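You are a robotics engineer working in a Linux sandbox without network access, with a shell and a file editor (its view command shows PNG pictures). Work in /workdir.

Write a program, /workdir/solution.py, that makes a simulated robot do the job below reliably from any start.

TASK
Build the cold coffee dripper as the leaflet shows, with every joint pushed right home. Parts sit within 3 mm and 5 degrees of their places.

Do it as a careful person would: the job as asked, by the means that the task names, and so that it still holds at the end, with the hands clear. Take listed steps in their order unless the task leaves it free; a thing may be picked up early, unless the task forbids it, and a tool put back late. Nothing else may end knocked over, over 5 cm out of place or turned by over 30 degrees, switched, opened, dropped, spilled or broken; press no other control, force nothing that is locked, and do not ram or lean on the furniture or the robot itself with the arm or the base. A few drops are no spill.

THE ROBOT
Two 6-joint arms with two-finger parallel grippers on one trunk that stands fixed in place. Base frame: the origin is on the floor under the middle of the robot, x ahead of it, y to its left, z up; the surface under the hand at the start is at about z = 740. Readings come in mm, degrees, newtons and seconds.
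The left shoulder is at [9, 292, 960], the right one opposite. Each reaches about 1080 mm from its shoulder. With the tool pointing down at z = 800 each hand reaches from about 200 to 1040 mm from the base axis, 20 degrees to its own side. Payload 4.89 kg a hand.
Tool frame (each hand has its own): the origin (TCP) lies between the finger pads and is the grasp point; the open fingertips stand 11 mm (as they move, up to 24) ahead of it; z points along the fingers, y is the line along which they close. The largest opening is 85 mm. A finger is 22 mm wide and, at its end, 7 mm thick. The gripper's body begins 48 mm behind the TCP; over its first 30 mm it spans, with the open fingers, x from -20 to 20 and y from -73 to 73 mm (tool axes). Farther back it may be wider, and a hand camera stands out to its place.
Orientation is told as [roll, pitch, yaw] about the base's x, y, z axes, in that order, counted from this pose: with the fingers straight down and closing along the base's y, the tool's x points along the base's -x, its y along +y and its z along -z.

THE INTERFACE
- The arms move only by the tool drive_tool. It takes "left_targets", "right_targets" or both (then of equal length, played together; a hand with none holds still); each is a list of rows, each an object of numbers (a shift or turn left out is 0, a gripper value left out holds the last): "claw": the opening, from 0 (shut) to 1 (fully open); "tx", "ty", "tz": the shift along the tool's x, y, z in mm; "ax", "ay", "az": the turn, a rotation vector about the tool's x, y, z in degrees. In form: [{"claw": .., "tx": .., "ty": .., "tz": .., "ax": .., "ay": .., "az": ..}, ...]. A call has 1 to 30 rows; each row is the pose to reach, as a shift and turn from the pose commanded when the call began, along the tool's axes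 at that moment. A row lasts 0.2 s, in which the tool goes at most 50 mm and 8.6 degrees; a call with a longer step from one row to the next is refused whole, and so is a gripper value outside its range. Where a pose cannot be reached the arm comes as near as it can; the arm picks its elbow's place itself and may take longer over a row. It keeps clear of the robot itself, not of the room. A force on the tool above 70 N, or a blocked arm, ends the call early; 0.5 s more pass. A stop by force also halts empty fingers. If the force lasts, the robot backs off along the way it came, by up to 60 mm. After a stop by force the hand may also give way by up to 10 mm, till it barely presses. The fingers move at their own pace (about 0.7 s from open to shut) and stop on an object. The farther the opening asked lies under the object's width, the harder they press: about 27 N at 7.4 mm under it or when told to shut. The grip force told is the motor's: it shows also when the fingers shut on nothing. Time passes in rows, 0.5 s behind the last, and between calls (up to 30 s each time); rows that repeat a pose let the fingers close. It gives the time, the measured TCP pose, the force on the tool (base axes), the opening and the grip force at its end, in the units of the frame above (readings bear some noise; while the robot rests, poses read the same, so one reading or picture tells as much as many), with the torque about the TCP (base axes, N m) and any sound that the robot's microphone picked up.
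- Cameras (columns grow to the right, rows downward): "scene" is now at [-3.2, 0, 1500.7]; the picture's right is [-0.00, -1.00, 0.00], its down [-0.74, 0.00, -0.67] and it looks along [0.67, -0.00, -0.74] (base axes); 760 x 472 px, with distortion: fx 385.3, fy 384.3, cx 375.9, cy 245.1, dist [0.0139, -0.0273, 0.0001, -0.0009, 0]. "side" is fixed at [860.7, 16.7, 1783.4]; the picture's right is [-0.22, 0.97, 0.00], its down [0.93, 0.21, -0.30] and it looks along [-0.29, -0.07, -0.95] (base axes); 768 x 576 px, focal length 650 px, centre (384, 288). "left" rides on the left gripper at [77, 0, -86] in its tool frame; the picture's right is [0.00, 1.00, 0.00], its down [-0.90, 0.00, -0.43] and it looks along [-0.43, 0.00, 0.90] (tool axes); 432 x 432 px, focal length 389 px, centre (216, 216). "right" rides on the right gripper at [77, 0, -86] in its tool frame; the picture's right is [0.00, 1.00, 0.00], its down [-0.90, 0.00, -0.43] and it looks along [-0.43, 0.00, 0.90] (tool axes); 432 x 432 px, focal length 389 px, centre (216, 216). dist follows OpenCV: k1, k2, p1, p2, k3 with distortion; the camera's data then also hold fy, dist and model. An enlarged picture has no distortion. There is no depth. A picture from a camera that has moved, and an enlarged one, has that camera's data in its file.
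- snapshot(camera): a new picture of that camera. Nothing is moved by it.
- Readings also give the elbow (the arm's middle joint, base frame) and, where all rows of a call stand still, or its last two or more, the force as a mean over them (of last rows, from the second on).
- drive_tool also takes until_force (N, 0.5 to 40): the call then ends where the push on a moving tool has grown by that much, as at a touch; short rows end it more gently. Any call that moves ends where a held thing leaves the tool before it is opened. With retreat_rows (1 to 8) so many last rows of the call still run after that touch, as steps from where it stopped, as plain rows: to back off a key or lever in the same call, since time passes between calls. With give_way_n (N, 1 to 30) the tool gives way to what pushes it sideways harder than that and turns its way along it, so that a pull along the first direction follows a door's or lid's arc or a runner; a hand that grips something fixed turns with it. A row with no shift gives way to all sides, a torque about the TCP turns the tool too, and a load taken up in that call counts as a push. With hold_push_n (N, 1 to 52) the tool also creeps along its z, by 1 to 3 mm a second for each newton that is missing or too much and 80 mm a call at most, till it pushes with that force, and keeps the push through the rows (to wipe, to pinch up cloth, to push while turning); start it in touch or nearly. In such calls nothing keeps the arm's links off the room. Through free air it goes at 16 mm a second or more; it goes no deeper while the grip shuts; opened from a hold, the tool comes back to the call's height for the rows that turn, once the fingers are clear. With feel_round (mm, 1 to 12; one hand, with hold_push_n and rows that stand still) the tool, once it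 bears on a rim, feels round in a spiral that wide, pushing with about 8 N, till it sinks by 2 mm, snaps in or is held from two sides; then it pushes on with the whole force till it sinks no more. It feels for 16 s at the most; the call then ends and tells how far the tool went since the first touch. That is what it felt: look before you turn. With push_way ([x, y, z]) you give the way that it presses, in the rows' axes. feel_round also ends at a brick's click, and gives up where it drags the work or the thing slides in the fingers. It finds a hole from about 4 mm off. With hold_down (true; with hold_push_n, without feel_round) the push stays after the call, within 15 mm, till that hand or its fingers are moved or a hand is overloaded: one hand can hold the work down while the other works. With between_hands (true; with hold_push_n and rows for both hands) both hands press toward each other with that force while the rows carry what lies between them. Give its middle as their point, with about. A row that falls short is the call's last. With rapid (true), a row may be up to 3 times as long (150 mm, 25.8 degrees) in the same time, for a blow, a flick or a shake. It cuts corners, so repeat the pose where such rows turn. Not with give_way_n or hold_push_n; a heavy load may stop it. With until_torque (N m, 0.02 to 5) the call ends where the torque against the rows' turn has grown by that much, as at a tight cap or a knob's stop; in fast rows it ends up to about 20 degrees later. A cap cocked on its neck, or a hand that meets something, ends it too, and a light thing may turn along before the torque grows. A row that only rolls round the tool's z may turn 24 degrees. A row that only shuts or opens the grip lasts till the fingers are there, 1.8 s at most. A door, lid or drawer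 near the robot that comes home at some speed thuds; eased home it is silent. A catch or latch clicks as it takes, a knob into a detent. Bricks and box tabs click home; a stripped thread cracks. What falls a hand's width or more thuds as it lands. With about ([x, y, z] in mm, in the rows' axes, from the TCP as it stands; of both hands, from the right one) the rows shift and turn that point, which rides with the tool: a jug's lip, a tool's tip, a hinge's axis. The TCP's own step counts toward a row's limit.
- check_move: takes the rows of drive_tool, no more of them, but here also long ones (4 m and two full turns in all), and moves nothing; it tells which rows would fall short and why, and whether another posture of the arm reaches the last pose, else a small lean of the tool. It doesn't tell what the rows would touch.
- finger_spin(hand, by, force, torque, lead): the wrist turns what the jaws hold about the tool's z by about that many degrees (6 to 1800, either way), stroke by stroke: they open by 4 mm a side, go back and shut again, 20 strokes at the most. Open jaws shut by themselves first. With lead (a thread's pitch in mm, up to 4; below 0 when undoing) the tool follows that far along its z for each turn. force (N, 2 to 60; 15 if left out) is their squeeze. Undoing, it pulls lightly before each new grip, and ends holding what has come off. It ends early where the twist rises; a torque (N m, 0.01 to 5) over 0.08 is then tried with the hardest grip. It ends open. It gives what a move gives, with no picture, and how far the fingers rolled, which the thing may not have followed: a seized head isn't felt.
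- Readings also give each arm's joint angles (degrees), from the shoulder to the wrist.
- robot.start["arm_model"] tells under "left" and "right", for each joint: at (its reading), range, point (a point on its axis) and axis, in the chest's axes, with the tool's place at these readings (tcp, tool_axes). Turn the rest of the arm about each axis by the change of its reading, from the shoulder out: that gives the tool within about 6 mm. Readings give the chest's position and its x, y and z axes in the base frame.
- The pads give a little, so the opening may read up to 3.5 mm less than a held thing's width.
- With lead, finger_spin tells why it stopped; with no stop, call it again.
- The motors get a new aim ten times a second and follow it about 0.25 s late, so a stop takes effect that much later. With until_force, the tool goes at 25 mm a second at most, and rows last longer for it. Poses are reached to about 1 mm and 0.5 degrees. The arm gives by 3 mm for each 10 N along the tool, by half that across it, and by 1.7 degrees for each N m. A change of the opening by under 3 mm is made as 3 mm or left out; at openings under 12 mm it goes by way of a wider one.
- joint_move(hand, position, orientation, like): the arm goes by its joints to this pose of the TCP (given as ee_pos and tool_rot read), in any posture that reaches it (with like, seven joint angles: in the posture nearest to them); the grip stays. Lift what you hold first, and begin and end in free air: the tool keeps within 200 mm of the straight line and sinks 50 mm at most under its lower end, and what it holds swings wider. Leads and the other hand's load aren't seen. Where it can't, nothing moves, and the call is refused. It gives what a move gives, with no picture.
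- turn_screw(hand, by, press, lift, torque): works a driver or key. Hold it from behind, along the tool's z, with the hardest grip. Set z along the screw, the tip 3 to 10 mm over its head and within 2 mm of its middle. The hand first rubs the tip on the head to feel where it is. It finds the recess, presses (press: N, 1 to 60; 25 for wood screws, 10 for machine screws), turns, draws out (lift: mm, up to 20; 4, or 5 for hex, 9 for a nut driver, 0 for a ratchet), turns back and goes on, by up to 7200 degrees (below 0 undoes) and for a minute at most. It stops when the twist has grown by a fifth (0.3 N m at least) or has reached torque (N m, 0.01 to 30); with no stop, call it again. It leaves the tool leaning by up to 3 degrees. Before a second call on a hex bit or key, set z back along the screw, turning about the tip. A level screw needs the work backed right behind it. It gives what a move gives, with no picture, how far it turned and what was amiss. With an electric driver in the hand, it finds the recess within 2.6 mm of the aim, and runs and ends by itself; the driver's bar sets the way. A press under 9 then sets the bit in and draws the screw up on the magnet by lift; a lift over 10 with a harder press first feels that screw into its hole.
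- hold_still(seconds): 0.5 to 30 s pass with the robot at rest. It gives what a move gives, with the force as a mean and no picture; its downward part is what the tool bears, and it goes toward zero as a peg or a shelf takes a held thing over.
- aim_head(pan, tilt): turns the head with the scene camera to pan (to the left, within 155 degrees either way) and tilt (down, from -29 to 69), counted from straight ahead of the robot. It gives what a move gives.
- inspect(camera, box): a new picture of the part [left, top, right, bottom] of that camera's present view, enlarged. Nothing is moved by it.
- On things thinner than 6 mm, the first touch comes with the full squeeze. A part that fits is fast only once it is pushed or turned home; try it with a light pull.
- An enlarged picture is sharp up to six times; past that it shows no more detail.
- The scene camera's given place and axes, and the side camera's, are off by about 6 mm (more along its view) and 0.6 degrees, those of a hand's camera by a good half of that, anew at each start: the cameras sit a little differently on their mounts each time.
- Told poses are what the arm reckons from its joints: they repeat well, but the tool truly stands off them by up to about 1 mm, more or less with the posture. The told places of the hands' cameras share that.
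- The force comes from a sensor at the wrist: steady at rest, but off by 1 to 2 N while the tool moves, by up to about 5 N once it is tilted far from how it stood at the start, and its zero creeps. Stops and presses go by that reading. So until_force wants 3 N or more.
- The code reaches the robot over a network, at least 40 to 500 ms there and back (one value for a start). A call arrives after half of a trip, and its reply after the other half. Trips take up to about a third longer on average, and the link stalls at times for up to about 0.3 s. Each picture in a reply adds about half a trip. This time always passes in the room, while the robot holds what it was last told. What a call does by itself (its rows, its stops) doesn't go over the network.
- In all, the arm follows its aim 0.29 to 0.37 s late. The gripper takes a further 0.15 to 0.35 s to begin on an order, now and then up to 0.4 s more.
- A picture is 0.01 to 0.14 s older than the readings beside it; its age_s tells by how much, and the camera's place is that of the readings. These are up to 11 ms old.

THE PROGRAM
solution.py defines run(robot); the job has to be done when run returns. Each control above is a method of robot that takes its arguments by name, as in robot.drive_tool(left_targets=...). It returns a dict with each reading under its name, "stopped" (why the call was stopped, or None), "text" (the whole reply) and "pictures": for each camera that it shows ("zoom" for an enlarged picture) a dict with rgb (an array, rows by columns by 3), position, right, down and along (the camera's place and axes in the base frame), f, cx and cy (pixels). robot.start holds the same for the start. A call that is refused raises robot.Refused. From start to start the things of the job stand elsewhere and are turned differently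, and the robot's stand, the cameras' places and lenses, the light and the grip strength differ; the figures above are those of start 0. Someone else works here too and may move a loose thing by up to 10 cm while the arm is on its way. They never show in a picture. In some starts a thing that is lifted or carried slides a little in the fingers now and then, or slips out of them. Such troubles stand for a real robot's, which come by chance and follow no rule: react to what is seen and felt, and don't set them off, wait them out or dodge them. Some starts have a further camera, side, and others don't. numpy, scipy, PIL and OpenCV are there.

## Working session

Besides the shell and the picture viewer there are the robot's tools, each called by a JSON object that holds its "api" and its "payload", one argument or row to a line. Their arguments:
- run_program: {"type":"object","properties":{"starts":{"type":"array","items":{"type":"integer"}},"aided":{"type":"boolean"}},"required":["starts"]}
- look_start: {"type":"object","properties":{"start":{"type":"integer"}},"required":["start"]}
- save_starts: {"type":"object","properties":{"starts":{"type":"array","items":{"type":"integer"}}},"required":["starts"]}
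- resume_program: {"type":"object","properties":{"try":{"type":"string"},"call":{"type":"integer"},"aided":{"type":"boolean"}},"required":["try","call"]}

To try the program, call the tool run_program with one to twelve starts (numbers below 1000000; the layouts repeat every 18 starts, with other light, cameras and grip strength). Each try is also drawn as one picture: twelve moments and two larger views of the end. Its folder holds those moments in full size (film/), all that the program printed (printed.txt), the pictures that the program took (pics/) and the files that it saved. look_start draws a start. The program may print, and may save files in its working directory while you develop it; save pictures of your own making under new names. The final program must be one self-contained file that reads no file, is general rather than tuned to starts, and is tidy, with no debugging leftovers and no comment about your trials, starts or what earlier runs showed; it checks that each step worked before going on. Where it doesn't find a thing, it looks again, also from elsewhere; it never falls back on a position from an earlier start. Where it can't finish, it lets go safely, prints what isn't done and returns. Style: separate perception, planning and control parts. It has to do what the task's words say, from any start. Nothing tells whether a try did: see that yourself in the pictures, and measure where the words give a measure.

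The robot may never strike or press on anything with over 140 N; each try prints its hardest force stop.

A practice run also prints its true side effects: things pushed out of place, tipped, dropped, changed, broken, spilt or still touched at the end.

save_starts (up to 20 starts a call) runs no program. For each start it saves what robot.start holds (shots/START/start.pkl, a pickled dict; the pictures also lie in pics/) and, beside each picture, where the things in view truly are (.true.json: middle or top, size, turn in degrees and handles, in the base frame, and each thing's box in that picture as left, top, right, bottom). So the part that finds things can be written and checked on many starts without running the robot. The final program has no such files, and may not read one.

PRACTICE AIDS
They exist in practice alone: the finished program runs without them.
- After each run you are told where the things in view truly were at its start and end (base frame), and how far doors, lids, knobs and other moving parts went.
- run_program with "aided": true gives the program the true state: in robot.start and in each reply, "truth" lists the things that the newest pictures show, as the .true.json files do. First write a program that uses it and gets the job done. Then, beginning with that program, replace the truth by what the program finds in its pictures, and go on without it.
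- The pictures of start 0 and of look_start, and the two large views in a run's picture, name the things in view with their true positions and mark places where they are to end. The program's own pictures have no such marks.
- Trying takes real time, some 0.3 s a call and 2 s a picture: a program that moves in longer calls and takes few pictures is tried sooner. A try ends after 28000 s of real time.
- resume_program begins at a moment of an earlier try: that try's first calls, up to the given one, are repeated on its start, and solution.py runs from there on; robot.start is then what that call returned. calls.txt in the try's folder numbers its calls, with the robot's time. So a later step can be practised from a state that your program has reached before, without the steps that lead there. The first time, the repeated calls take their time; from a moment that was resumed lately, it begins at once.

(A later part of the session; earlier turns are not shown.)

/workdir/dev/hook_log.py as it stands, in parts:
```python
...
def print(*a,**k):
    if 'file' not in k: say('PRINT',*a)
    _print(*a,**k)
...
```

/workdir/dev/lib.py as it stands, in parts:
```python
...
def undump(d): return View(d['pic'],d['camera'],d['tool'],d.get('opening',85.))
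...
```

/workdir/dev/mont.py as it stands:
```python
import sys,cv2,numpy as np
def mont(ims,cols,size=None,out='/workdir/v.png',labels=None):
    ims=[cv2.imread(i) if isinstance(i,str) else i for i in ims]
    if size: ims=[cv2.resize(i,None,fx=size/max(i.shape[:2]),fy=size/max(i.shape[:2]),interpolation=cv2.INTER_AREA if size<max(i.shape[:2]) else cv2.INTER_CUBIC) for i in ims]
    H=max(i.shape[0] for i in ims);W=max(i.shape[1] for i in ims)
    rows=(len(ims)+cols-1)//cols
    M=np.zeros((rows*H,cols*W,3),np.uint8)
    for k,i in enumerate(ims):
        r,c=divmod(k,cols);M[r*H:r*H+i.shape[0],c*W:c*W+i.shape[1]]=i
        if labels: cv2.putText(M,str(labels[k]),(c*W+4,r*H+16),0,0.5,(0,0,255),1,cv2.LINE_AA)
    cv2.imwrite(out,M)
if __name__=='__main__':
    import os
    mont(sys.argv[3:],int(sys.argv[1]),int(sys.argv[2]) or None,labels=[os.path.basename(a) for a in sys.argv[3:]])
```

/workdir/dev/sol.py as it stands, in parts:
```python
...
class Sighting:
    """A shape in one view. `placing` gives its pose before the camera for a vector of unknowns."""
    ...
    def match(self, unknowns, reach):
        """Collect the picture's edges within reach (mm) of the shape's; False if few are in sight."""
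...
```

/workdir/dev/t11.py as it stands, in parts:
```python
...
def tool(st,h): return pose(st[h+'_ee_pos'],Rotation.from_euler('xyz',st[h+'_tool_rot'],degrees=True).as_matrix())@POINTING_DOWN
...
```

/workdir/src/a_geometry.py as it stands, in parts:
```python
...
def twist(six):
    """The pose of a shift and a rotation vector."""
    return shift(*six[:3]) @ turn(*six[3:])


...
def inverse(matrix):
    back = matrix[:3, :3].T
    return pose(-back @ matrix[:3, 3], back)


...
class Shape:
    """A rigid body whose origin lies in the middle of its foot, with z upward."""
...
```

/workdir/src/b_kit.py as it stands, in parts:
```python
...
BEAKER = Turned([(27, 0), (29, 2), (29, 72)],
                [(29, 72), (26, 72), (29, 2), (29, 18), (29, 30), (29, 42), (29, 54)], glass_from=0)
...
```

```bash
cd /workdir && cat src/g_job.py dev/build.py dev/hook_log.py dev/lib.py dev/show.py
```

```text
# ======================================================================================
# The job
# ======================================================================================

class Builder:
    ATTEMPTS = 6

    def __init__(self, robot):
        self.link = Link(robot)
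        self.head = Head(self.link)
        self.hands = [Hand(self.link, side) for side in ("left", "right")]
        self.scene = Scene()

    # ---- Getting about

    def park(self, hand):
        if np.abs(untwist(inverse(hand.arm.rest) @ hand.pose)).max() > 5:
            hand.travel(hand.arm.rest, self.scene.bodies())

    def take_turn(self, hand):
        """Only one hand at a time is over the work."""
        for other in self.hands:
            if other is not hand:
                self.park(other)

    def nearer_hand(self, point):
        return min(self.hands, key=lambda hand: np.linalg.norm(hand.arm.foot - point))

    def views_of(self, hand, points, distance, blockers, enlarge=True, **wishes):
        self.take_turn(hand)
        views = []
        for tool in plan_viewpoints(hand.arm, hand.aim, points, distance, self.scene.bodies(), blockers, **wishes):
            hand.travel(tool, self.scene.bodies(), FULL_OPENING)
            views.append(hand.look(points if enlarge else None))
        return views

    # ---- Getting to know the scene

    def prepare(self):
        for hand in self.hands:
            self.park(hand)
        self.head.face(0, 50)
        self.locate_base()
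        for hand in self.hands:
            self.calibrate(hand)
        self.park(self.hands[-1])
        self.calibrate_head()
        self.locate_leaflet()
        self.survey([part for part in self.scene.parts.values() if part.pose is None])

    def locate_base(self):
        for half_x, half_y, half_yaw in ((170, 180, 12), (280, 400, 45)):
            places = grid(np.arange(600 - half_x, 600 + half_x, 4), np.arange(-half_y, half_y, 4))
            corners = grid(600 + (half_x + 60) * np.array([-1, 1]), (-half_y - 90, half_y + 90), (TABLE_Z,))
            found = self.scene.find_base([self.head.look(corners)], places, range(-half_yaw, half_yaw + 1, 3))
            if found.support > 0.55:
                return self.scene.lay_out(found.pose)
        raise Trouble("the base is nowhere to be seen")

    def calibrate(self, hand):
        """Find where the camera sits on the hand, and where the base lies, from views all round it."""
        scene, views, sign = self.scene, [], hand.arm.sign
        self.take_turn(hand)
        for aim_y, distance, yaw, lean in ((80, 280, 0, -15), (0, 210, 30, 25), (-60, 250, 85, 0), (-80, 250, 0, 0),
                                           (80, 250, -20, 0), (60, 250, -85, 0), (0, 230, -140, 0)):
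            tool = aiming(apply(scene.base.pose, (0, sign * aim_y, BASE.height)), distance, sign * yaw, lean)
            if hand.arm.posture(tool).strain[0] < 0.9:
                hand.travel(tool, scene.bodies())
                views.append(hand.look())
        yaws = untwist(scene.base.pose)[5] + np.array([-2, 0, 2])
        found = scene.find_base(views, scene.places_round(scene.base.middle, 32, 32), yaws)
        for _ in range(3):
            hand.mount, found = calibrate_hand(views, found.pose, hand.mount)
        note("calibrate", hand, found, views)  #DBG
        if found.support < 0.6:
            raise Trouble(f"the {hand.side} camera does not show the base clearly")
        scene.lay_out(found.pose)

    def calibrate_head(self):
        scene = self.scene
        bodies = [scene.base, scene.board, *scene.fixtures]
        views = [self.head.look(apply(body.pose, body.shape.hull * 1.2)) for body in (scene.base, scene.board)]
        yaws = untwist(scene.base.pose)[5] + np.array([-1.5, 0, 1.5])
        seen = scene.find_base(views, scene.places_round(scene.base.middle, 40, 40), yaws)
        move = seen.pose @ inverse(scene.base.pose)
        found = fit([Body(body.shape, move @ body.pose) for body in bodies], views, (8, 8, 8, 1, 1, 1), reach=5)
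        self.head.correction = inverse(found.move @ move)

    def locate_leaflet(self):
        scene = self.scene
        view = self.head.look(apply(scene.board.pose, grid((150, 480), (-400, 400), (0, 260))))
        scene.leaflet.pose = scene.find_leaflet([view]).pose

    def survey(self, missing):
        """Look for the parts all over the table."""
        scene = self.scene
        for hand in self.hands:
            self.park(hand)
        zones = scene.zones()
        views = [self.head.look(zone) for zone in zones]
        for zone in zones:
            hand = self.nearer_hand(zone.mean(axis=0))
            views += self.views_of(hand, zone, 340, [scene.leaflet], enlarge=False, count=1, slant=10)
        note("survey", views)  #DBG
        scene.find(missing, views, scene.places_round(scene.board.middle, 235, 510))

    def look_round(self, part):
        """Look for a part that has left its place, round about there."""
        scene, middle = self.scene, part.middle
        region = middle + grid((-60, 60), (-60, 60), (0,))
        views = self.views_of(self.nearer_hand(middle), region, 330, scene.things(but=part), enlarge=False, count=3)
        note("look_round", views)  #DBG
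        scene.find([part], views, scene.places_round(middle, 150, 150))

    def measure(self, part):
        """Fix a loose part's pose from close by; if it is not there, look for it."""
        scene = self.scene
        for widen in (self.look_round, lambda lost: self.survey([lost]), None):
            if part.pose is not None:
                views = self.views_of(self.nearer_hand(part.middle), part.surroundings(12), 200, scene.things(but=part))
                found = scene.refine(part, views)
                note("measure", part, found, views)  #DBG
                if found.support > 0.5:
                    part.pose = scene.settled(part.shape, found.pose)
                    return views
            if widen and (part.pose is not None or widen is not self.look_round):
                widen(part)
        raise Trouble(f"the {part.name} is nowhere to be seen")

    def measure_tower(self, hand, newest):
        """Look at the dripper as far as it is built, and correct its pose."""
        scene = self.scene
        points = np.vstack([part.surroundings(5) for part in scene.tower[-3:]])
        views = self.views_of(hand, points, 240, [], slant=45)
        found = fit([part for part in scene.tower if part is not newest], views, (2, 2, 1, FIXED, FIXED, 1))
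        scene.move_tower(found.move)
        seated = scene.refine(newest, views)
        note("tower", newest, found, seated, views)  #DBG
        return seated

    # ---- Handling a part

    def take(self, part):
        """Grip a part and lift it; gives the hand and the pose in which the part is to sit in the base's frame."""
        scene = self.scene
        views = self.measure(part)
        plan = plan_transfer([hand.arm for hand in self.hands], part, scene.base.pose @ part.seat,
                             scene.things(but=part), scene.grounds())
        if plan is None:
            raise Trouble(f"the {part.name} cannot be gripped where it lies")
        hand = next(hand for hand in self.hands if hand.arm is plan.arm)
        note("plan", part, plan)  #DBG
        part.pose = plan.part_pose
        self.take_turn(hand)
        hand.travel(part.pose @ plan.grip @ shift(z=-STANDOFF), scene.bodies(), plan.opening)
        view = hand.look(part.surroundings(10))
        found = fit([part], [view], (1, 1, 0.3, 0.3, 0.3, 0.5), scene.things(but=part))
        note("recheck", part, found, [view])  #DBG
        if found.support < 0.35:
            raise Trouble(f"the {part.name} has been moved")
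        tool = found.pose @ plan.grip
        hand.move(tool @ shift(z=-45))
        if hand.move(tool, step=5, until_force=5):
            raise Trouble(f"the fingers met something on their way to the {part.name}")
        hand.set_opening(0)
        note("gripped", part, hand)  #DBG
        if abs(hand.opening - HOLDS[part.shape].width) > 4:
            raise Trouble(f"the fingers missed the {part.name}")
        hand.load, part.pose = Body(part.shape, inverse(hand.pose) @ found.pose), None
        hand.move(shift(z=35) @ hand.aim, step=8)
        return hand, part.seat @ plan.goal_turn

    def set_in(self, hand, part, seat):
        scene = self.scene

        def tool_at(height):
            return shift(z=height) @ scene.base.pose @ seat @ inverse(hand.load.pose)

        hand.travel(tool_at(part.entry + 25), scene.bodies())
        held = Body(part.shape, hand.pose @ hand.load.pose)
        view = hand.look()
        found = scene.refine_held(held, view)
        tower = fit(scene.tower, [view], (1, 1, 0.2, FIXED, FIXED, 0.2), [Body(part.shape, found.pose)], reach=2)
        note("held", part, hand, found, tower, [view])  #DBG
        hand.load.pose = inverse(view.tool) @ found.pose
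        scene.move_tower(tower.move)
        hand.move(tool_at(part.entry + 4), step=8)
        note("hover", part, hand, tool_at(0))  #DBG
        stopped = hand.move(tool_at(-3), step=2, until_force=8)
        note("touch", part, hand, tool_at(0))  #DBG
        way = list(map(float, -hand.aim[2, :3]))
        for force in (15, 30):
            hand.drive([hand.aim] * 8, hold_push_n=force, push_way=way)
            note("push", part, hand, tool_at(0))  #DBG
        hand.set_opening(HOLDS[part.shape].width + RELEASE_PLAY)
        hand.load, part.pose, part.mounted = None, scene.base.pose @ part.seat, True
        hand.move(hand.aim @ shift(z=-STANDOFF), step=15)

    def mount(self, part):
        hand, seat = self.take(part)
        self.set_in(hand, part, seat)
        self.measure_tower(hand, part)

    def build(self):
        self.prepare()
        for part in self.scene.parts.values():
            for _ in range(3):
                if not part.mounted:
                    try:
                        self.mount(part)
                    except Trouble as trouble:
                        print(f"{part.name}: {trouble}")
                        for hand in self.hands:
                            if hand.pose[2, 3] < 900:
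                                hand.set_opening(min(hand.opening + 20, FULL_OPENING))
                                hand.move(hand.aim @ shift(z=-STANDOFF), step=15)
            if not part.mounted:
                return
        for hand in self.hands:
            self.park(hand)


def run(robot):
    Builder(robot).build()
"""python3 dev/build.py [hook]  -> solution.py ; without a hook, #DBG lines are stripped"""
import sys,glob
src=''.join(open(f).read() for f in sorted(glob.glob('/workdir/src/*.py')))
if len(sys.argv)==1: src=''.join(l for l in src.splitlines(True) if '#DBG' not in l)
for h in sys.argv[1:]:
    src+='\n\n'+open('/workdir/dev/hook_%s.py'%h).read()
compile(src,'solution.py','exec')
open('/workdir/solution.py','w').write(src)
import pickle,time,traceback
np.set_printoptions(precision=1,suppress=True,linewidth=200)
LOG=[];B=None;TRUE={}
NAMES={'beaker':'coffee beaker','wide plank':'wide plank','narrow plank':'narrow plank','filter cup':'filter cup','spreader':'drip spreader','tank':'drip tank','lid':'drip tank lid','base':'dripper base'}
def dump(v): return dict(pic=dict(rgb=v.rgb,f=v.focal,cx=v.centre[0]+.5,cy=v.centre[1]+.5),camera=v.camera,tool=v.tool,opening=getattr(v,'opening',85))
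def say(*a):
    with open('log.txt','a') as f: print(f"{B.link.state['time_s']:6.1f} c{B.link.n}",*a,file=f)
def vs_truth(part,P):
    if P is None: return 'None'
    c=apply(P,part.shape.middle); n=NAMES.get(part.name,' '.join(part.name.split()[1:]))
    ts=[t for t in B.link.state.get('truth') or [] if t['name']==n]
    s=f'at {c} tilt {angle_between(P[:3,2],UP):.1f}'
    if not ts: return s
    t=min(ts,key=lambda t:np.linalg.norm(c-t['centre']))
    return s+f" err {c-t['centre']} true tilt {t['tilt']}"
def note(kind,*a):
    views=a[-1] if isinstance(a[-1],list) else None
    e=dict(kind=kind,t=B.link.state['time_s'],poses={n:p.pose for n,p in B.scene.parts.items()},mounted=[p.name for p in B.scene.tower],board=B.scene.board.pose,leaflet=B.scene.leaflet.pose,truth=B.link.state.get('truth'),
           part=next((x.name for x in a if isinstance(x,Part)),None),fits=[(x.pose,x.support) for x in a if isinstance(x,Fit)])
    if views: e['views']=[dump(v) for v in views]
    LOG.append(e)
    if kind=='find': say(kind,a[0],a[1].name,f'{a[2].support:.2f}',vs_truth(a[1],a[2].pose))
    elif kind=='calibrate': say(kind,a[0].side,untwist(inverse(HAND_CAMERA)@a[0].mount),np.round(untwist(a[1].pose),2).tolist(),f'{a[1].support:.2f}')
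    elif kind in('measure','recheck'): say(kind,a[0].name,f'{a[1].support:.2f}',vs_truth(a[0],a[1].pose),'moved',a[1].pose[:3,3]-a[0].pose[:3,3])
    elif kind=='plan': say(kind,a[0].name,'LR'[a[1].arm.sign<0],f'cost {a[1].cost:.1f} lean {angle_between(a[1].grip[:3,2],-UP):.0f} open {a[1].opening}')
    elif kind=='gripped': say(kind,a[0].name,a[1].opening,a[1].reading('finger_force'),a[1].force)
    elif kind=='held':
        p,h,f,t=a[:4]; e['load']=h.load.pose; say(kind,p.name,f'w {h.opening} sup {f.support:.2f} slid',untwist(inverse(h.pose)@f.pose@inverse(h.load.pose)),f'tower {t.support:.2f}',untwist(inverse(B.scene.base.pose)@t.pose))
    elif kind=='tower': say(kind,a[0].name,f'{a[1].support:.2f}',f'part {a[2].support:.2f} off',untwist(inverse(a[0].pose)@a[2].pose),vs_truth(a[0],a[2].pose))
    elif kind in('hover','touch','push','felt','pressed'):
        p,h,home=a[:3]; say(kind,p.name,'off',h.pose[:3,3]-home[:3,3],untwist(inverse(home)@h.pose)[3:],'F',h.force,'w',h.opening,'|',B.link.last[:260])
    elif kind=='say': say(*a)
    else: say(kind,e['part'] or '')
_call=Link.call
def call(self,control,**k):
    r=_call(self,control,**k); self.n=getattr(self,'n',0)+1
    t=r['text']; self.last=' '.join(l for l in t.splitlines() if not l.startswith(('left_','right_','time_s','chest','head pan')))
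    if 'heard' in t or 'sound' in t or 'click' in t or 'thud' in t: say('SOUND',self.last[:200])
    return r
Link.call=call;Link.n=0
_print=print
def print(*a,**k):
    if 'file' not in k: say('PRINT',*a)
    _print(*a,**k)
_run=run
_init=Builder.__init__
def init(self,robot):
    global B; B=self; _init(self,robot)
Builder.__init__=init
_vinit=View.__init__
def vinit(self,picture,camera,tool=None,opening=None): _vinit(self,picture,camera,tool,opening); self.opening=opening
View.__init__=vinit
def run(robot):
    try: _run(robot)
    except Exception: print(traceback.format_exc()[-1500:])
    pickle.dump(LOG,open('log.pkl','wb'))
import glob,sys,pickle,time,json,os
sys.path.insert(0,'/workdir/dev')
exec(''.join(open(f).read() for f in sorted(glob.glob('/workdir/src/*.py'))))
from mont import mont
np.set_printoptions(precision=2,suppress=True,linewidth=180)
def draw(view,bodies,others=(),colour=(0,255,0),img=None):
    img=np.ascontiguousarray(view.rgb[...,::-1]).copy() if img is None else img
    for b in bodies:
        p,_=b.shape.edges(apply(inverse(b.pose),view.eye),2.5 if b.shape.radius<150 else 10)
        w=apply(b.pose,p); w=w[unhidden(w,view.eye,[o for o in others if o is not b])]
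        w=w[apply(inverse(view.camera),w)[:,2]>10]
        for c,r in np.clip(view.project(w),-1e4,1e4): cv2.circle(img,(int(round(c*8)),int(round(r*8))),5,colour,-1,cv2.LINE_AA,3)
    return img
def undump(d): return View(d['pic'],d['camera'],d['tool'],d.get('opening',85.))
NAMES={'beaker':'coffee beaker','wide plank':'wide plank','narrow plank':'narrow plank','filter cup':'filter cup','spreader':'drip spreader','tank':'drip tank','lid':'drip tank lid'}
def truth(k):
    T={}
    for f in glob.glob(f'/workdir/shots/{k%18}/pics/*.true.json'):
        for t in json.load(open(f))['things']: T[t['name']]=t
    return T
def load_scene(path):
    D=pickle.load(open(path,'rb')); s=Scene(); b=D['base']; b=shift(*b[:3,3])@turn(z=untwist(b)[5]); s.lay_out(b); s.leaflet.pose=D['leaflet_pose']
    return s,[undump(d) for d in D['survey']]
def note(*a): pass
def scene_of(e):
    s=Scene(); s.lay_out(e['board']@inverse(BOARD_FOOT)); s.leaflet.pose=e['leaflet']
    for n,p in s.parts.items(): p.pose=e['poses'][n]; p.mounted=n in e['mounted']
    return s
def overlay(e):
    s=scene_of(e); out=[]
    for d in e['views']:
        v=undump(d); bodies=[p for p in s.tower if p.name!=e['part']]; img=None
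        own=[]
        if e['part']:
            f=e['fits'][1 if e['kind']=='tower' else 0][0]
            if f is not None: own=[Body(s.parts[e['part']].shape,f)]
        if e['kind'] in('held','tower'): img=draw(v,bodies,bodies+own,(255,0,255))
        elif not own: img=draw(v,[p for p in s.parts.values() if p.pose is not None],[],(255,0,255))
        out.append(draw(v,own,bodies,img=img))
    return out
"""show.py RUN kinds [part] [cols] [size] [from time]"""
exec(open('/workdir/dev/lib.py').read())
a=sys.argv[1:]+[None]*5
L=pickle.load(open(glob.glob(f'/workdir/runs/*{a[0]}')[-1]+'/log.pkl','rb'));ims=[];lab=[]
for e in L:
    if e['kind'] in a[1].split(',') and 'views' in e and (a[2] in(None,'-') or a[2] in (e['part'] or '')) and e['t']>=float(a[5] or 0):
        o=overlay(e) if not os.environ.get('RAW') else [d['pic']['rgb'][...,::-1] for d in e['views']]; ims+=o; lab+=[f"{e['t']:.0f} {e['kind']} {e['part']} {[round(f[1],2) for f in e['fits']]}"]*len(o)
c=int(a[3] or 4);n=c*int(os.environ.get('ROWS',3)); mont(ims[:n],c,int(a[4] or 432),labels=lab[:n])
```

```bash
cd /workdir && ls; ls runs; ls tries 2>/dev/null | tail; for k in 0 3; do sed -e 's/The joints allow.*//' -e 's/joints allow.*//' runs/008_start$k/log.txt | cut -c1-260; echo; done; cat shots/0/pics/000_scene.true.json | head -c 2500
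```

```text
dev
m0.png
m1.png
m2.png
pics
runs
shots
solution.py
src
start0
summ.py
summ2.py
v.png
v2.png
v3.png
002_start4
003_start0
004_start0
005_start0
006_start4
007_start0
007_start1
007_start10
007_start11
007_start12
007_start13
007_start16
007_start2
007_start3
007_start7
007_start8
007_start9
008_start0
008_start3
  34.1 c19 calibrate left [ 4.2  4.3  0.6 -0.1  0.  -0.2] [644.25, -46.95, 749.33, -0.0, -0.0, 0.95] 0.94
  68.1 c35 calibrate right [-0.9  0.2 -3.8  0.2  0.4 -0.2] [644.9, -46.51, 749.34, 0.0, 0.0, 1.08] 0.87
 102.9 c59 survey 
 102.9 c59 find usual_attitudes narrow plank 0.95 at [ 800.3 -167.3  757. ] tilt 0.3 err [-0.7  0.7  1. ] true tilt 0
 102.9 c59 find usual_attitudes wide plank 0.92 at [772.3  32.8 757. ] tilt 0.2 err [-0.7 -0.2  1. ] true tilt 0
 102.9 c59 find usual_attitudes filter cup 0.91 at [734.5 330.1 783.3] tilt 0.8 err [-0.5  0.1  1.3] true tilt 0
 102.9 c59 find usual_attitudes lid 0.91 at [ 522.6 -166.6  763.7] tilt 0.3 err [-0.4  0.4  0.7] true tilt 0
 102.9 c59 find usual_attitudes spreader 0.85 at [ 691.8 -326.7  762.3] tilt 0.9 err [-0.2  0.3  0.3] true tilt 0
 102.9 c59 find usual_attitudes beaker 0.75 at [527.9  95.3 785.1] tilt 0.6 err [-0.1  0.3 -0.9] true tilt 0
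 102.9 c59 find usual_attitudes tank 0.72 at [ 804.7 -289.5  791.8] tilt 0.6 err [ 0.7  0.5 -0.2] true tilt 0
 136.6 c64 measure beaker 0.89 at [528.1  95.1 785.7] tilt 0.4 err [ 0.1  0.1 -0.3] true tilt 0 moved [ 0.  -0.2  0.6]
 136.6 c64 plan beaker L cost 2.0 lean 0 open 85
 144.6 c67 recheck beaker 0.91 at [527.7  95.2 785.9] tilt 0.3 err [-0.3  0.2 -0.1] true tilt 0 moved [-0.5 -0.1  0.2]
 151.2 c70 gripped beaker 58.0 26.4 [-0.3  0.3  1.7]
 155.6 c73 held beaker w 58.0 sup 0.76 slid [ 0.9  0.3 -2.3 -0.  -0.4  0. ] tower 0.96 [-0.7 -0.3  0.3 -0.   0.  -0. ]
 157.4 c74 hover beaker off [-0.7  0.1  9.8] [ 0.1 -0.1 -0.3] F [-0.3 -0.6 -0.8] w 58.0 | left 
 159.1 c75 touch beaker off [0.  0.1 6.8] [ 0.1 -0.1 -0.3] F [ 0.1 -1.3  1. ] w 58.0 | left 
 161.4 c76 push beaker off [0.5 0.2 6. ] [ 0.1 -0.1 -0.2] F [-3.   1.2 14. ] w 58.0 | left 
 163.8 c77 push beaker off [  0.4  -0.7 -10.8] [-0.4  0.1 -0.1] F [-2.9 -0.1 18.5] w 58.0 | left 
 174.6 c84 tower beaker 0.87 part 0.78 off [ 0.4 -0.7  0.4 -0.4 -0.1 -0. ] at [644.5 -47.7 801.7] tilt 0.4 err [-0.5 -0.7 -0.3] true tilt 0
 182.8 c88 measure right tall upright 0.90 at [609.8 202.7 807.4] tilt 0.1 err [-0.2 -0.3  0.4] true tilt 0 moved [-0.4 -0.1  1. ]
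 182.8 c88 plan right tall upright L cost 2.2 lean 0 open 82.6
 186.3 c91 recheck right tall upright 0.91 at [609.7 202.6 807.4] tilt 0.1 err [-0.3 -0.4  0.4] true tilt 0 moved [-0.2 -0.1  0. ]
 192.5 c94 gripped right tall upright 56.0 26.2 [ 0.  -0.1  0.4]
 197.8 c97 held right tall upright w 56.0 sup 0.89 slid [-0.5 -0.1  5.1 -0.   0.  -0. ] tower 0.85 [ 0.3  0.5 -0.1  0.   0.  -0.1]
 199.6 c98 hover right tall upright off [-0.1 -0.  15.8] [-0.2  0.1  0.1] F [-0.2 -0.8  0. ] w 56.0 | left 
 202.6 c99 touch right tall upright off [-0.1 -0.   1. ] [-0.   0.1  0.1] F [ 0.2 -1.5  0.5] w 56.0 | left 
 205.0 c100 push right tall upright off [-0.  -0.2  0.9] [-0.   0.   0.1] F [-3.   1.2 15.7] w 56.0 | left 
 207.3 c101 push right tall upright off [  0.3  -1.5 -14.7] [0.1 0.3 0.1] F [-3.8 -0.3 20.1] w 56.0 | left 
 219.0 c108 tower right tall upright 0.68 part 0.94 off [ 0.2  0.   0.8  0.5 -0.1 -0.1] at [ 645.6 -109.4  816.3] tilt 0.5 err [-0.4 -0.4  0.3] true tilt 0
 227.6 c112 measure left tall upright 0.95 at [608.7 272.4 807.2] tilt 0.1 err [-0.3 -0.6  0.2] true tilt 0 moved [-0.2 -0.6  0.9]
 227.6 c112 plan left tall upright L cost 2.1 lean 0 open 82.6
 236.0 c116 recheck left tall upright 0.90 at [608.8 272.6 807.2] tilt 0.1 err [-0.2 -0.4  0.2] true tilt 0 moved [ 0.1  0.4 -0. ]
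 242.3 c119 gripped left tall upright 56.0 26.5 [ 0.  -0.4  0.6]
 247.0 c122 held left tall upright w 56.0 sup 0.89 slid [ 0.4 -0.1 -0.4 -0.  -0.   0. ] tower 0.68 [-0.3 -0.7 -0.   0.   0.   0.2]
 248.8 c123 hover left tall upright off [-0.3 -0.1 16.1] [ 0.2  0.3 -0.1] F [ 0.  -0.1  0.1] w 56.0 | left 
 251.3 c124 touch left tall upright off [0.3 0.4 4.8] [ 0.1  0.2 -0. ] F [ 0.   0.  -2.7] w 56.0 | left 
 253.7 c125 push left tall upright off [0.7 0.3 0.9] [ 0.1  0.2 -0.1] F [-4.1  1.5 15.3] w 56.0 | left 
 256.0 c126 push left tall upright off [  0.8  -0.8 -13. ] [ 0.3  0.4 -0. ] F [-6.3  0.1 20.3] w 56.0 | left 
 267.3 c133 tower left tall upright 0.72 part 0.90 off [0.2 0.5 0.4 0.4 0.  0.4] at [643.4  14.7 816.4] tilt 0.4 err [-0.6 -0.3  0.4] true tilt 0
 275.6 c137 measure wide plank 0.98 at [772.9  32.3 755.9] tilt 0.2 err [-0.1 -0.7 -0.1] true tilt 0 moved [ 0.6 -0.5 -1.1]
 275.6 c137 plan wide plank L cost 2.9 lean 0 open 85
 283.3 c140 recheck wide plank 0.97 at [772.8  32.4 755.9] tilt 0.1 err [-0.2 -0.6 -0.1] true tilt 0 moved [-0.   0.1  0. ]
 289.8 c143 gripped wide plank 58.0 26.9 [-0.5 -0.6  0.5]
 294.5 c146 held wide plank w 58.0 sup 0.96 slid [ 0.1 -0.2 -0.7 -0.  -0.  -0. ] tower 0.83 [-0.1 -0.4  0.1  0.  -0.  -0.1]
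 296.4 c147 hover wide plank off [ 0.5 -0.  15.5] [-0.1 -0.3 -0. ] F [ 0.  -0.9  0. ] w 58.0 | left 
 298.4 c148 touch wide plank off [ 0.4 -0.3 10.1] [-0.1  0.2  0.1] F [-0.5 -0.5  1.1] w 58.0 | left 
 300.8 c149 push wide plank off [ 0.7 -2.1  2.4] [-0.   0.3  0.1] F [-1.5 -5.  12.1] w 58.0 | left 
 303.1 c150 push wide plank off [  0.6  -0.6 -15.3] [0.2 0.4 0.1] F [-4.3  1.6 19.2] w 57.7 | left 
 314.6 c157 tower wide plank 0.62 part 0.98 off [ 0.4 -0.9  0.4  0.   0.2 -0.1] at [644.8 -48.3 866.4] tilt 0.2 err [-0.2 -0.3  0.4] true tilt 0
 323.4 c161 measure filter cup 0.94 at [734.6 329.6 782.9] tilt 0.2 err [-0.4 -0.4  0.9] true tilt 0 moved [-0.3 -0.6 -0.3]
 323.4 c161 plan filter cup L cost 2.3 lean 0 open 78
 327.4 c164 recheck filter cup 0.87 at [734.8 329.5 782.9] tilt 0.2 err [-0.2 -0.5  0.9] true tilt 0 moved [ 0.2 -0.1 -0. ]
 333.6 c167 gripped filter cup 50.1 25.8 [ 0.1 -0.5  1.1]
 339.4 c170 held filter cup w 50.1 sup 0.92 slid [-0.2  0.1  0.2 -0.  -0.1 -0. ] tower 0.81 [ 0.3 -0.6 -0.   0.   0.  -0. ]
 341.3 c171 hover filter cup off [-0.5  0.2 23.7] [-0.  -0.3  0.2] F [-0.5 -0.6 -0.4] w 50.1 | left 
 344.5 c172 touch filter cup off [ 0.  -0.3  6.5] [-0.1 -0.3  0.2] F [-1.1 -1.  -0.2] w 50.1 | left 
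 346.9 c173 push filter cup off [-0.4 -0.1  4.4] [-0.2 -0.2  0.2] F [-0.8 -1.  13.3] w 50.1 | left 
 349.2 c174 push filter cup off [  0.   -0.1 -10. ] [-0.1 -0.1  0.5] F [-1.8  0.2 26.6] w 50.1 | left 
 360.4 c181 tower filter cup 0.74 part 0.94 off [ 0.1 -0.2 -0.7 -0.  -0.1 -5. ] at [644.8 -47.8 883.7] tilt 0.1 err [-0.2 -0.8  0.7] true tilt 0
 378.0 c187 measure spreader 0.91 at [ 692.1 -326.9  762. ] tilt 0.5 err [ 0.1  0.1 -0. ] true tilt 0 moved [ 0.3 -0.3 -0.3]
 378.0 c187 plan spreader R cost 5.8 lean 12 open 41
 384.6 c190 recheck spreader 0.90 at [ 691.9 -326.9  762.1] tilt 0.4 err [-0.1  0.1  0.1] true tilt 0 moved [-0.2  0.   0.1]
 390.8 c193 gripped spreader 13.7 26.5 [-0.4 -0.2  0.9]
 394.6 c195 PRINT spreader: the right hand did not arrive (stopped in row 6 (right hand): the held thing left the tool; the commanded pose is now the measured one)
 394.6 c195 PRINT Traceback (most recent call last):
  File "solution.py", line 1471, in run
    try: _run(robot)
         ~~~~^^^^^^^
  File "solution.py", line 1415, in run
    Builder(robot).build()
    ~~~~~~~~~~~~~~~~~~~~^^
  File "solution.py", line 1401, in build
    self.mount(part)
    ~~~~~~~~~~^^^^^^
  File "solution.py", line 1391, in mount
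    hand, seat = self.take(part)
                 ~~~~~~~~~^^^^^^
  File "solution.py", line 1337, in take
    views = self.measure(part)
  File "solution.py", line 1318, in measure
    widen(part)
    ~~~~~^^^^^^
  File "solution.py", line 1300, in look_round
    scene, middle = self.scene, part.middle
                                ^^^^^^^^^^^
  File "solution.py", line 259, in middle
    return apply(self.pose, self.shape.middle)
  File "solution.py", line 61, in apply
    return np.asarray(points, float) @ matrix[:3, :3].T + matrix[:3, 3]
                                       ~~~~~~^^^^^^^^
TypeError: 'NoneType' object is not subscriptable


  33.2 c19 calibrate left [-0.9  2.8  2.1  0.1 -0.1 -0.1] [649.32, -3.53, 749.63, -0.0, -0.0, -3.48] 0.92
  66.8 c35 calibrate right [-0.9 -0.9  0.7  0.2  0.1  0. ] [648.99, -3.69, 749.26, -0.0, 0.0, -3.5] 0.91
 105.1 c60 survey 
 105.1 c60 find usual_attitudes wide plank 0.99 at [783.1 142.4 756. ] tilt 0.1 err [ 0.1  0.4 -0. ] true tilt 0
 105.1 c60 find usual_attitudes narrow plank 0.91 at [785.9 -72.2 756. ] tilt 0.3 err [-0.1 -0.2  0. ] true tilt 0
 105.1 c60 find usual_attitudes filter cup 0.87 at [546.5 279.6 782. ] tilt 0.6 err [ 0.5  0.6 -0. ] true tilt 0
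 105.1 c60 find usual_attitudes lid 0.81 at [ 502.8 -124.1  761.2] tilt 20.6 err [-0.2 -0.1  0.2] true tilt 22
 105.1 c60 find usual_attitudes spreader 0.80 at [ 815.1 -235.3  762.2] tilt 0.2 err [ 0.1 -0.3  0.2] true tilt 0
 105.1 c60 find usual_attitudes tank 0.76 at [ 811.1 -320.2  791.7] tilt 0.4 err [ 0.1 -0.2 -0.3] true tilt 0
 105.1 c60 find usual_attitudes beaker 0.63 at [626.  193.2 786.2] tilt 1.2 err [-0.   0.2  0.2] true tilt 0
 105.1 c60 find all_attitudes beaker 0.63 at [626.  193.2 786.2] tilt 1.2 err [-0.   0.2  0.2] true tilt 0
 146.4 c65 measure beaker 0.83 at [626.2 193.4 786.3] tilt 0.3 err [0.2 0.4 0.3] true tilt 0 moved [1.1 0.6 0.1]
 146.4 c65 plan beaker L cost 2.1 lean 0 open 85
 156.1 c68 recheck beaker 0.83 at [626.3 193.1 786.4] tilt 0.1 err [0.3 0.1 0.4] true tilt 0 moved [ 0.  -0.5  0.2]
 162.2 c71 gripped beaker 57.5 39.4 [-0.1  0.2  0.3]
 167.2 c74 held beaker w 57.5 sup 0.71 slid [ 1.1 -0.2 -2.1 -0.  -0.5 -0. ] tower 0.93 [ 0.4  0.2  0.4 -0.   0.   0. ]
 169.1 c75 hover beaker off [ 0.1 -0.7  9.7] [-0.2 -0.1 -0. ] F [ 0.   0.1 -1.1] w 57.5 | left 
 170.7 c76 touch beaker off [ 0.3 -0.5  7.2] [-0.2 -0.1 -0. ] F [ 1.   0.1 -1.4] w 57.5 | left 
 173.0 c77 push beaker off [ 0.2 -0.4  6. ] [-0.4 -0.  -0. ] F [-0.8  2.2 13.7] w 57.5 | left 
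 175.3 c78 push beaker off [ 0.9 -0.3  2.4] [-0.4  0.1 -0.1] F [-4.7  4.1 28.3] w 57.5 | left 
 187.0 c85 tower beaker 0.86 part 0.72 off [ 0.7 -0.7  0.3 -0.2  0.  -0. ] at [650.   -3.9 802. ] tilt 0.2 err [-0.   0.1 -0. ] true tilt 0
 194.2 c89 measure right tall upright 0.95 at [634.4 248.1 807.8] tilt 0.2 err [-0.6  0.1  0.8] true tilt 0 moved [-0.1  0.4  1.6]
 194.2 c89 plan right tall upright L cost 2.2 lean 0 open 82.6
 198.1 c92 recheck right tall upright 0.91 at [634.5 248.1 807.8] tilt 0.1 err [-0.5  0.1  0.8] true tilt 0 moved [ 0.2 -0.1 -0. ]
 204.2 c95 gripped right tall upright 56.1 39.5 [ 0.1  0.4 -0.2]
 208.0 c97 SOUND left 
 208.0 c97 PRINT right tall upright: the left hand did not arrive (stopped in row 6 (left hand): the held thing left the tool; the commanded pose is now the measured one)
 208.0 c97 PRINT Traceback (most recent call last):
  File "solution.py", line 1471, in run
    try: _run(robot)
         ~~~~^^^^^^^
  File "solution.py", line 1415, in run
    Builder(robot).build()
    ~~~~~~~~~~~~~~~~~~~~^^
  File "solution.py", line 1401, in build
    self.mount(part)
    ~~~~~~~~~~^^^^^^
  File "solution.py", line 1391, in mount
    hand, seat = self.take(part)
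                 ~~~~~~~~~^^^^^^
  File "solution.py", line 1337, in take
    views = self.measure(part)
  File "solution.py", line 1318, in measure
    widen(part)
    ~~~~~^^^^^^
  File "solution.py", line 1300, in look_round
    scene, middle = self.scene, part.middle
                                ^^^^^^^^^^^
  File "solution.py", line 259, in middle
    return apply(self.pose, self.shape.middle)
  File "solution.py", line 61, in apply
    return np.asarray(points, float) @ matrix[:3, :3].T + matrix[:3, 3]
                                       ~~~~~~^^^^^^^^
TypeError: 'NoneType' object is not subscriptable


{"time_s": 0.0, "things": [{"name": "dripper base", "centre": [645.0, -47.0, 761.0], "size": [176.0, 104.0, 22.0], "yaw": -89.0, "tilt": 0, "foot_top_z": [750.0, 772.0], "box": [363, 229, 435, 266]}, {"name": "coffee beaker", "centre": [528.0, 95.0, 786.0], "size": [58.0, 58.0, 72.0], "yaw": 42.0, "tilt": 0, "foot_top_z": [750.0, 822.0], "box": [324, 259, 351, 296]}, {"name": "tall upright", "centre": [610.0, 203.0, 807.0], "size": [10.0, 56.0, 111.0], "yaw": -89.0, "tilt": 0, "foot_top_z": [751.0, 862.0], "box": [287, 224, 301, 267]}, {"name": "tall upright", "centre": [609.0, 273.0, 807.0], "size": [10.0, 56.0, 111.0], "yaw": -89.0, "tilt": 0, "foot_top_z": [751.0, 862.0], "box": [256, 225, 273, 267]}, {"name": "wide plank", "centre": [773.0, 33.0, 756.0], "size": [160.0, 58.0, 12.0], "yaw": 88.0, "tilt": 0, "foot_top_z": [750.0, 762.0], "box": [337, 204, 396, 222]}, {"name": "short upright", "centre": [619.0, -297.0, 801.0], "size": [10.0, 44.0, 99.0], "yaw": -89.0, "tilt": 0, "foot_top_z": [751.0, 850.0], "box": [495, 225, 511, 260]}, {"name": "short upright", "centre": [620.0, -367.0, 801.0], "size": [10.0, 44.0, 99.0], "yaw": -89.0, "tilt": 0, "foot_top_z":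 [751.0, 850.0], "box": [522, 224, 540, 259]}, {"name": "narrow plank", "centre": [801.0, -168.0, 756.0], "size": [120.0, 58.0, 12.0], "yaw": 54.0, "tilt": 0, "foot_top_z": [750.0, 762.0], "box": [414, 191, 462, 222]}, {"name": "filter cup", "centre": [735.0, 330.0, 782.0], "size": [51.0, 51.0, 65.0], "yaw": 111.0, "tilt": 0, "foot_top_z": [750.0, 815.0], "box": [241, 201, 265, 229]}, {"name": "drip spreader", "centre": [692.0, -327.0, 762.0], "size": [51.0, 51.0, 24.0], "yaw": -111.0, "tilt": 0, "foot_top_z": [750.0, 774.0], "box": [493, 226, 513, 239]}, {"name": "drip tank", "centre": [804.0, -290.0, 792.0], "size": [58.0, 58.0, 85.0], "yaw": 56.0, "tilt": 0, "foot_top_z": [750.0, 835.0], "box": [472, 177, 497, 208]}, {"name": "drip tank lid", "centre": [523.0, -167.0, 763.0], "size": [58.0, 58.0, 27.0], "yaw": -178.0, "tilt": 0, "foot_top_z": [750.0, 777.0], "box": [439, 275, 464, 297]}, {"name": "coffee dripper parts board", "centre": [675.0, -46.0, 756.0], "size": [780.0, 320.0, 33.0], "yaw": -89.0, "tilt": 0, "foot_top_z": [740.0, 773.0], "box": [234, 197, 566, 298]}]}
```

View /workdir/start0/pics/000_scene.png

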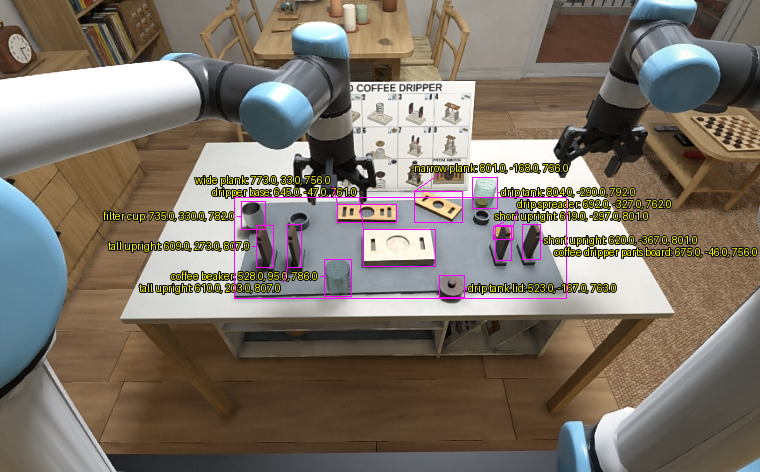

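```bash
cd /workdir && cat > dev/t15.py <<'EOF'
exec(open('/workdir/dev/lib.py').read())
for run in ('008_start0','008_start3'):
    L=pickle.load(open(f'runs/{run}/log.pkl','rb'))
    for e in L:
        if e['kind']=='held' and e['part']=='beaker':
            v=undump(e['views'][0]); P=v.tool@e['load']
            for (r0,z0) in BEAKER.circles:
                best=[]
                for dr in np.arange(-1,1.6,0.2):
                    for dz in np.arange(-1.5,1.6,0.5):
                        sh=Shape(29,29,72,circles=[(r0+dr,z0+dz)]); sh.hides=lambda p,e: np.zeros(len(p),bool)
                        s=Sighting(sh,v,lambda x: inverse(v.camera)@P@twist(x))
                        if s.match(np.zeros(6),2):
                            k=(s.weights*np.exp(-0.5*(s.offsets/0.7)**2)).max(axis=1).mean()
                            best.append((round(k,2),round(dr,1),round(dz,1)))
                print(run,(r0,z0),[tuple(map(float,b)) for b in sorted(best)[::-1][:4]])
EOF
OMP_NUM_THREADS=1 python3 dev/t15.py; RAW=1 python3 dev/show.py 008_start0 held,measure beaker 3 600
```

```text
008_start0 (29, 72) [(0.39, -0.2, 0.0), (0.37, 1.0, -1.0), (0.37, -0.0, -0.5), (0.37, -0.4, 0.0)]
008_start0 (26, 72) [(0.49, 1.4, 1.0), (0.49, 0.8, 1.5), (0.47, 1.0, 1.5), (0.42, 0.6, 1.5)]
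008_start0 (29, 2) [(0.43, -0.2, -1.0), (0.41, -0.0, -0.5), (0.39, -0.0, -1.0), (0.39, -0.2, -0.5)]
008_start0 (29, 18) [(0.55, -0.2, 0.5), (0.54, 0.2, 0.0), (0.54, -0.0, 0.5), (0.53, 0.4, 1.0)]
008_start0 (29, 30) [(0.57, 0.2, 0.5), (0.54, 0.2, 1.5), (0.53, -0.2, 1.0), (0.52, 0.6, 1.0)]
008_start0 (29, 42) [(0.62, 0.2, 0.5), (0.6, 0.4, 1.5), (0.6, 0.2, 1.5), (0.59, -0.0, 0.5)]
008_start0 (29, 54) [(0.62, 0.2, 1.5), (0.61, 0.4, 1.5), (0.6, -0.2, 1.0), (0.59, -0.0, 1.0)]
008_start3 (29, 72) [(0.39, -0.4, -0.5), (0.37, -0.2, -0.5), (0.32, 0.2, -1.0), (0.32, -0.8, 0.0)]
008_start3 (26, 72) [(0.63, 0.8, 1.0), (0.48, 1.0, 1.5), (0.47, 1.0, 1.0), (0.46, 0.6, 1.0)]
008_start3 (29, 2) [(0.26, 0.2, -0.5), (0.26, 0.2, -1.0), (0.25, 0.6, 1.5), (0.25, 0.6, 1.0)]
008_start3 (29, 18) [(0.48, -0.0, 1.5), (0.46, 0.2, 1.0), (0.44, 0.6, 0.5), (0.44, 0.2, 1.5)]
008_start3 (29, 30) [(0.5, -0.0, 1.5), (0.47, 0.6, 0.5), (0.45, -0.2, 0.5), (0.44, 0.2, 1.0)]
008_start3 (29, 42) [(0.52, -0.0, 1.5), (0.49, 0.2, 0.0), (0.47, 0.6, 1.0), (0.46, -0.2, 0.5)]
008_start3 (29, 54) [(0.54, 0.4, 1.0), (0.54, -0.0, 1.5), (0.52, -0.2, 0.5), (0.5, 0.6, 1.0)]
```

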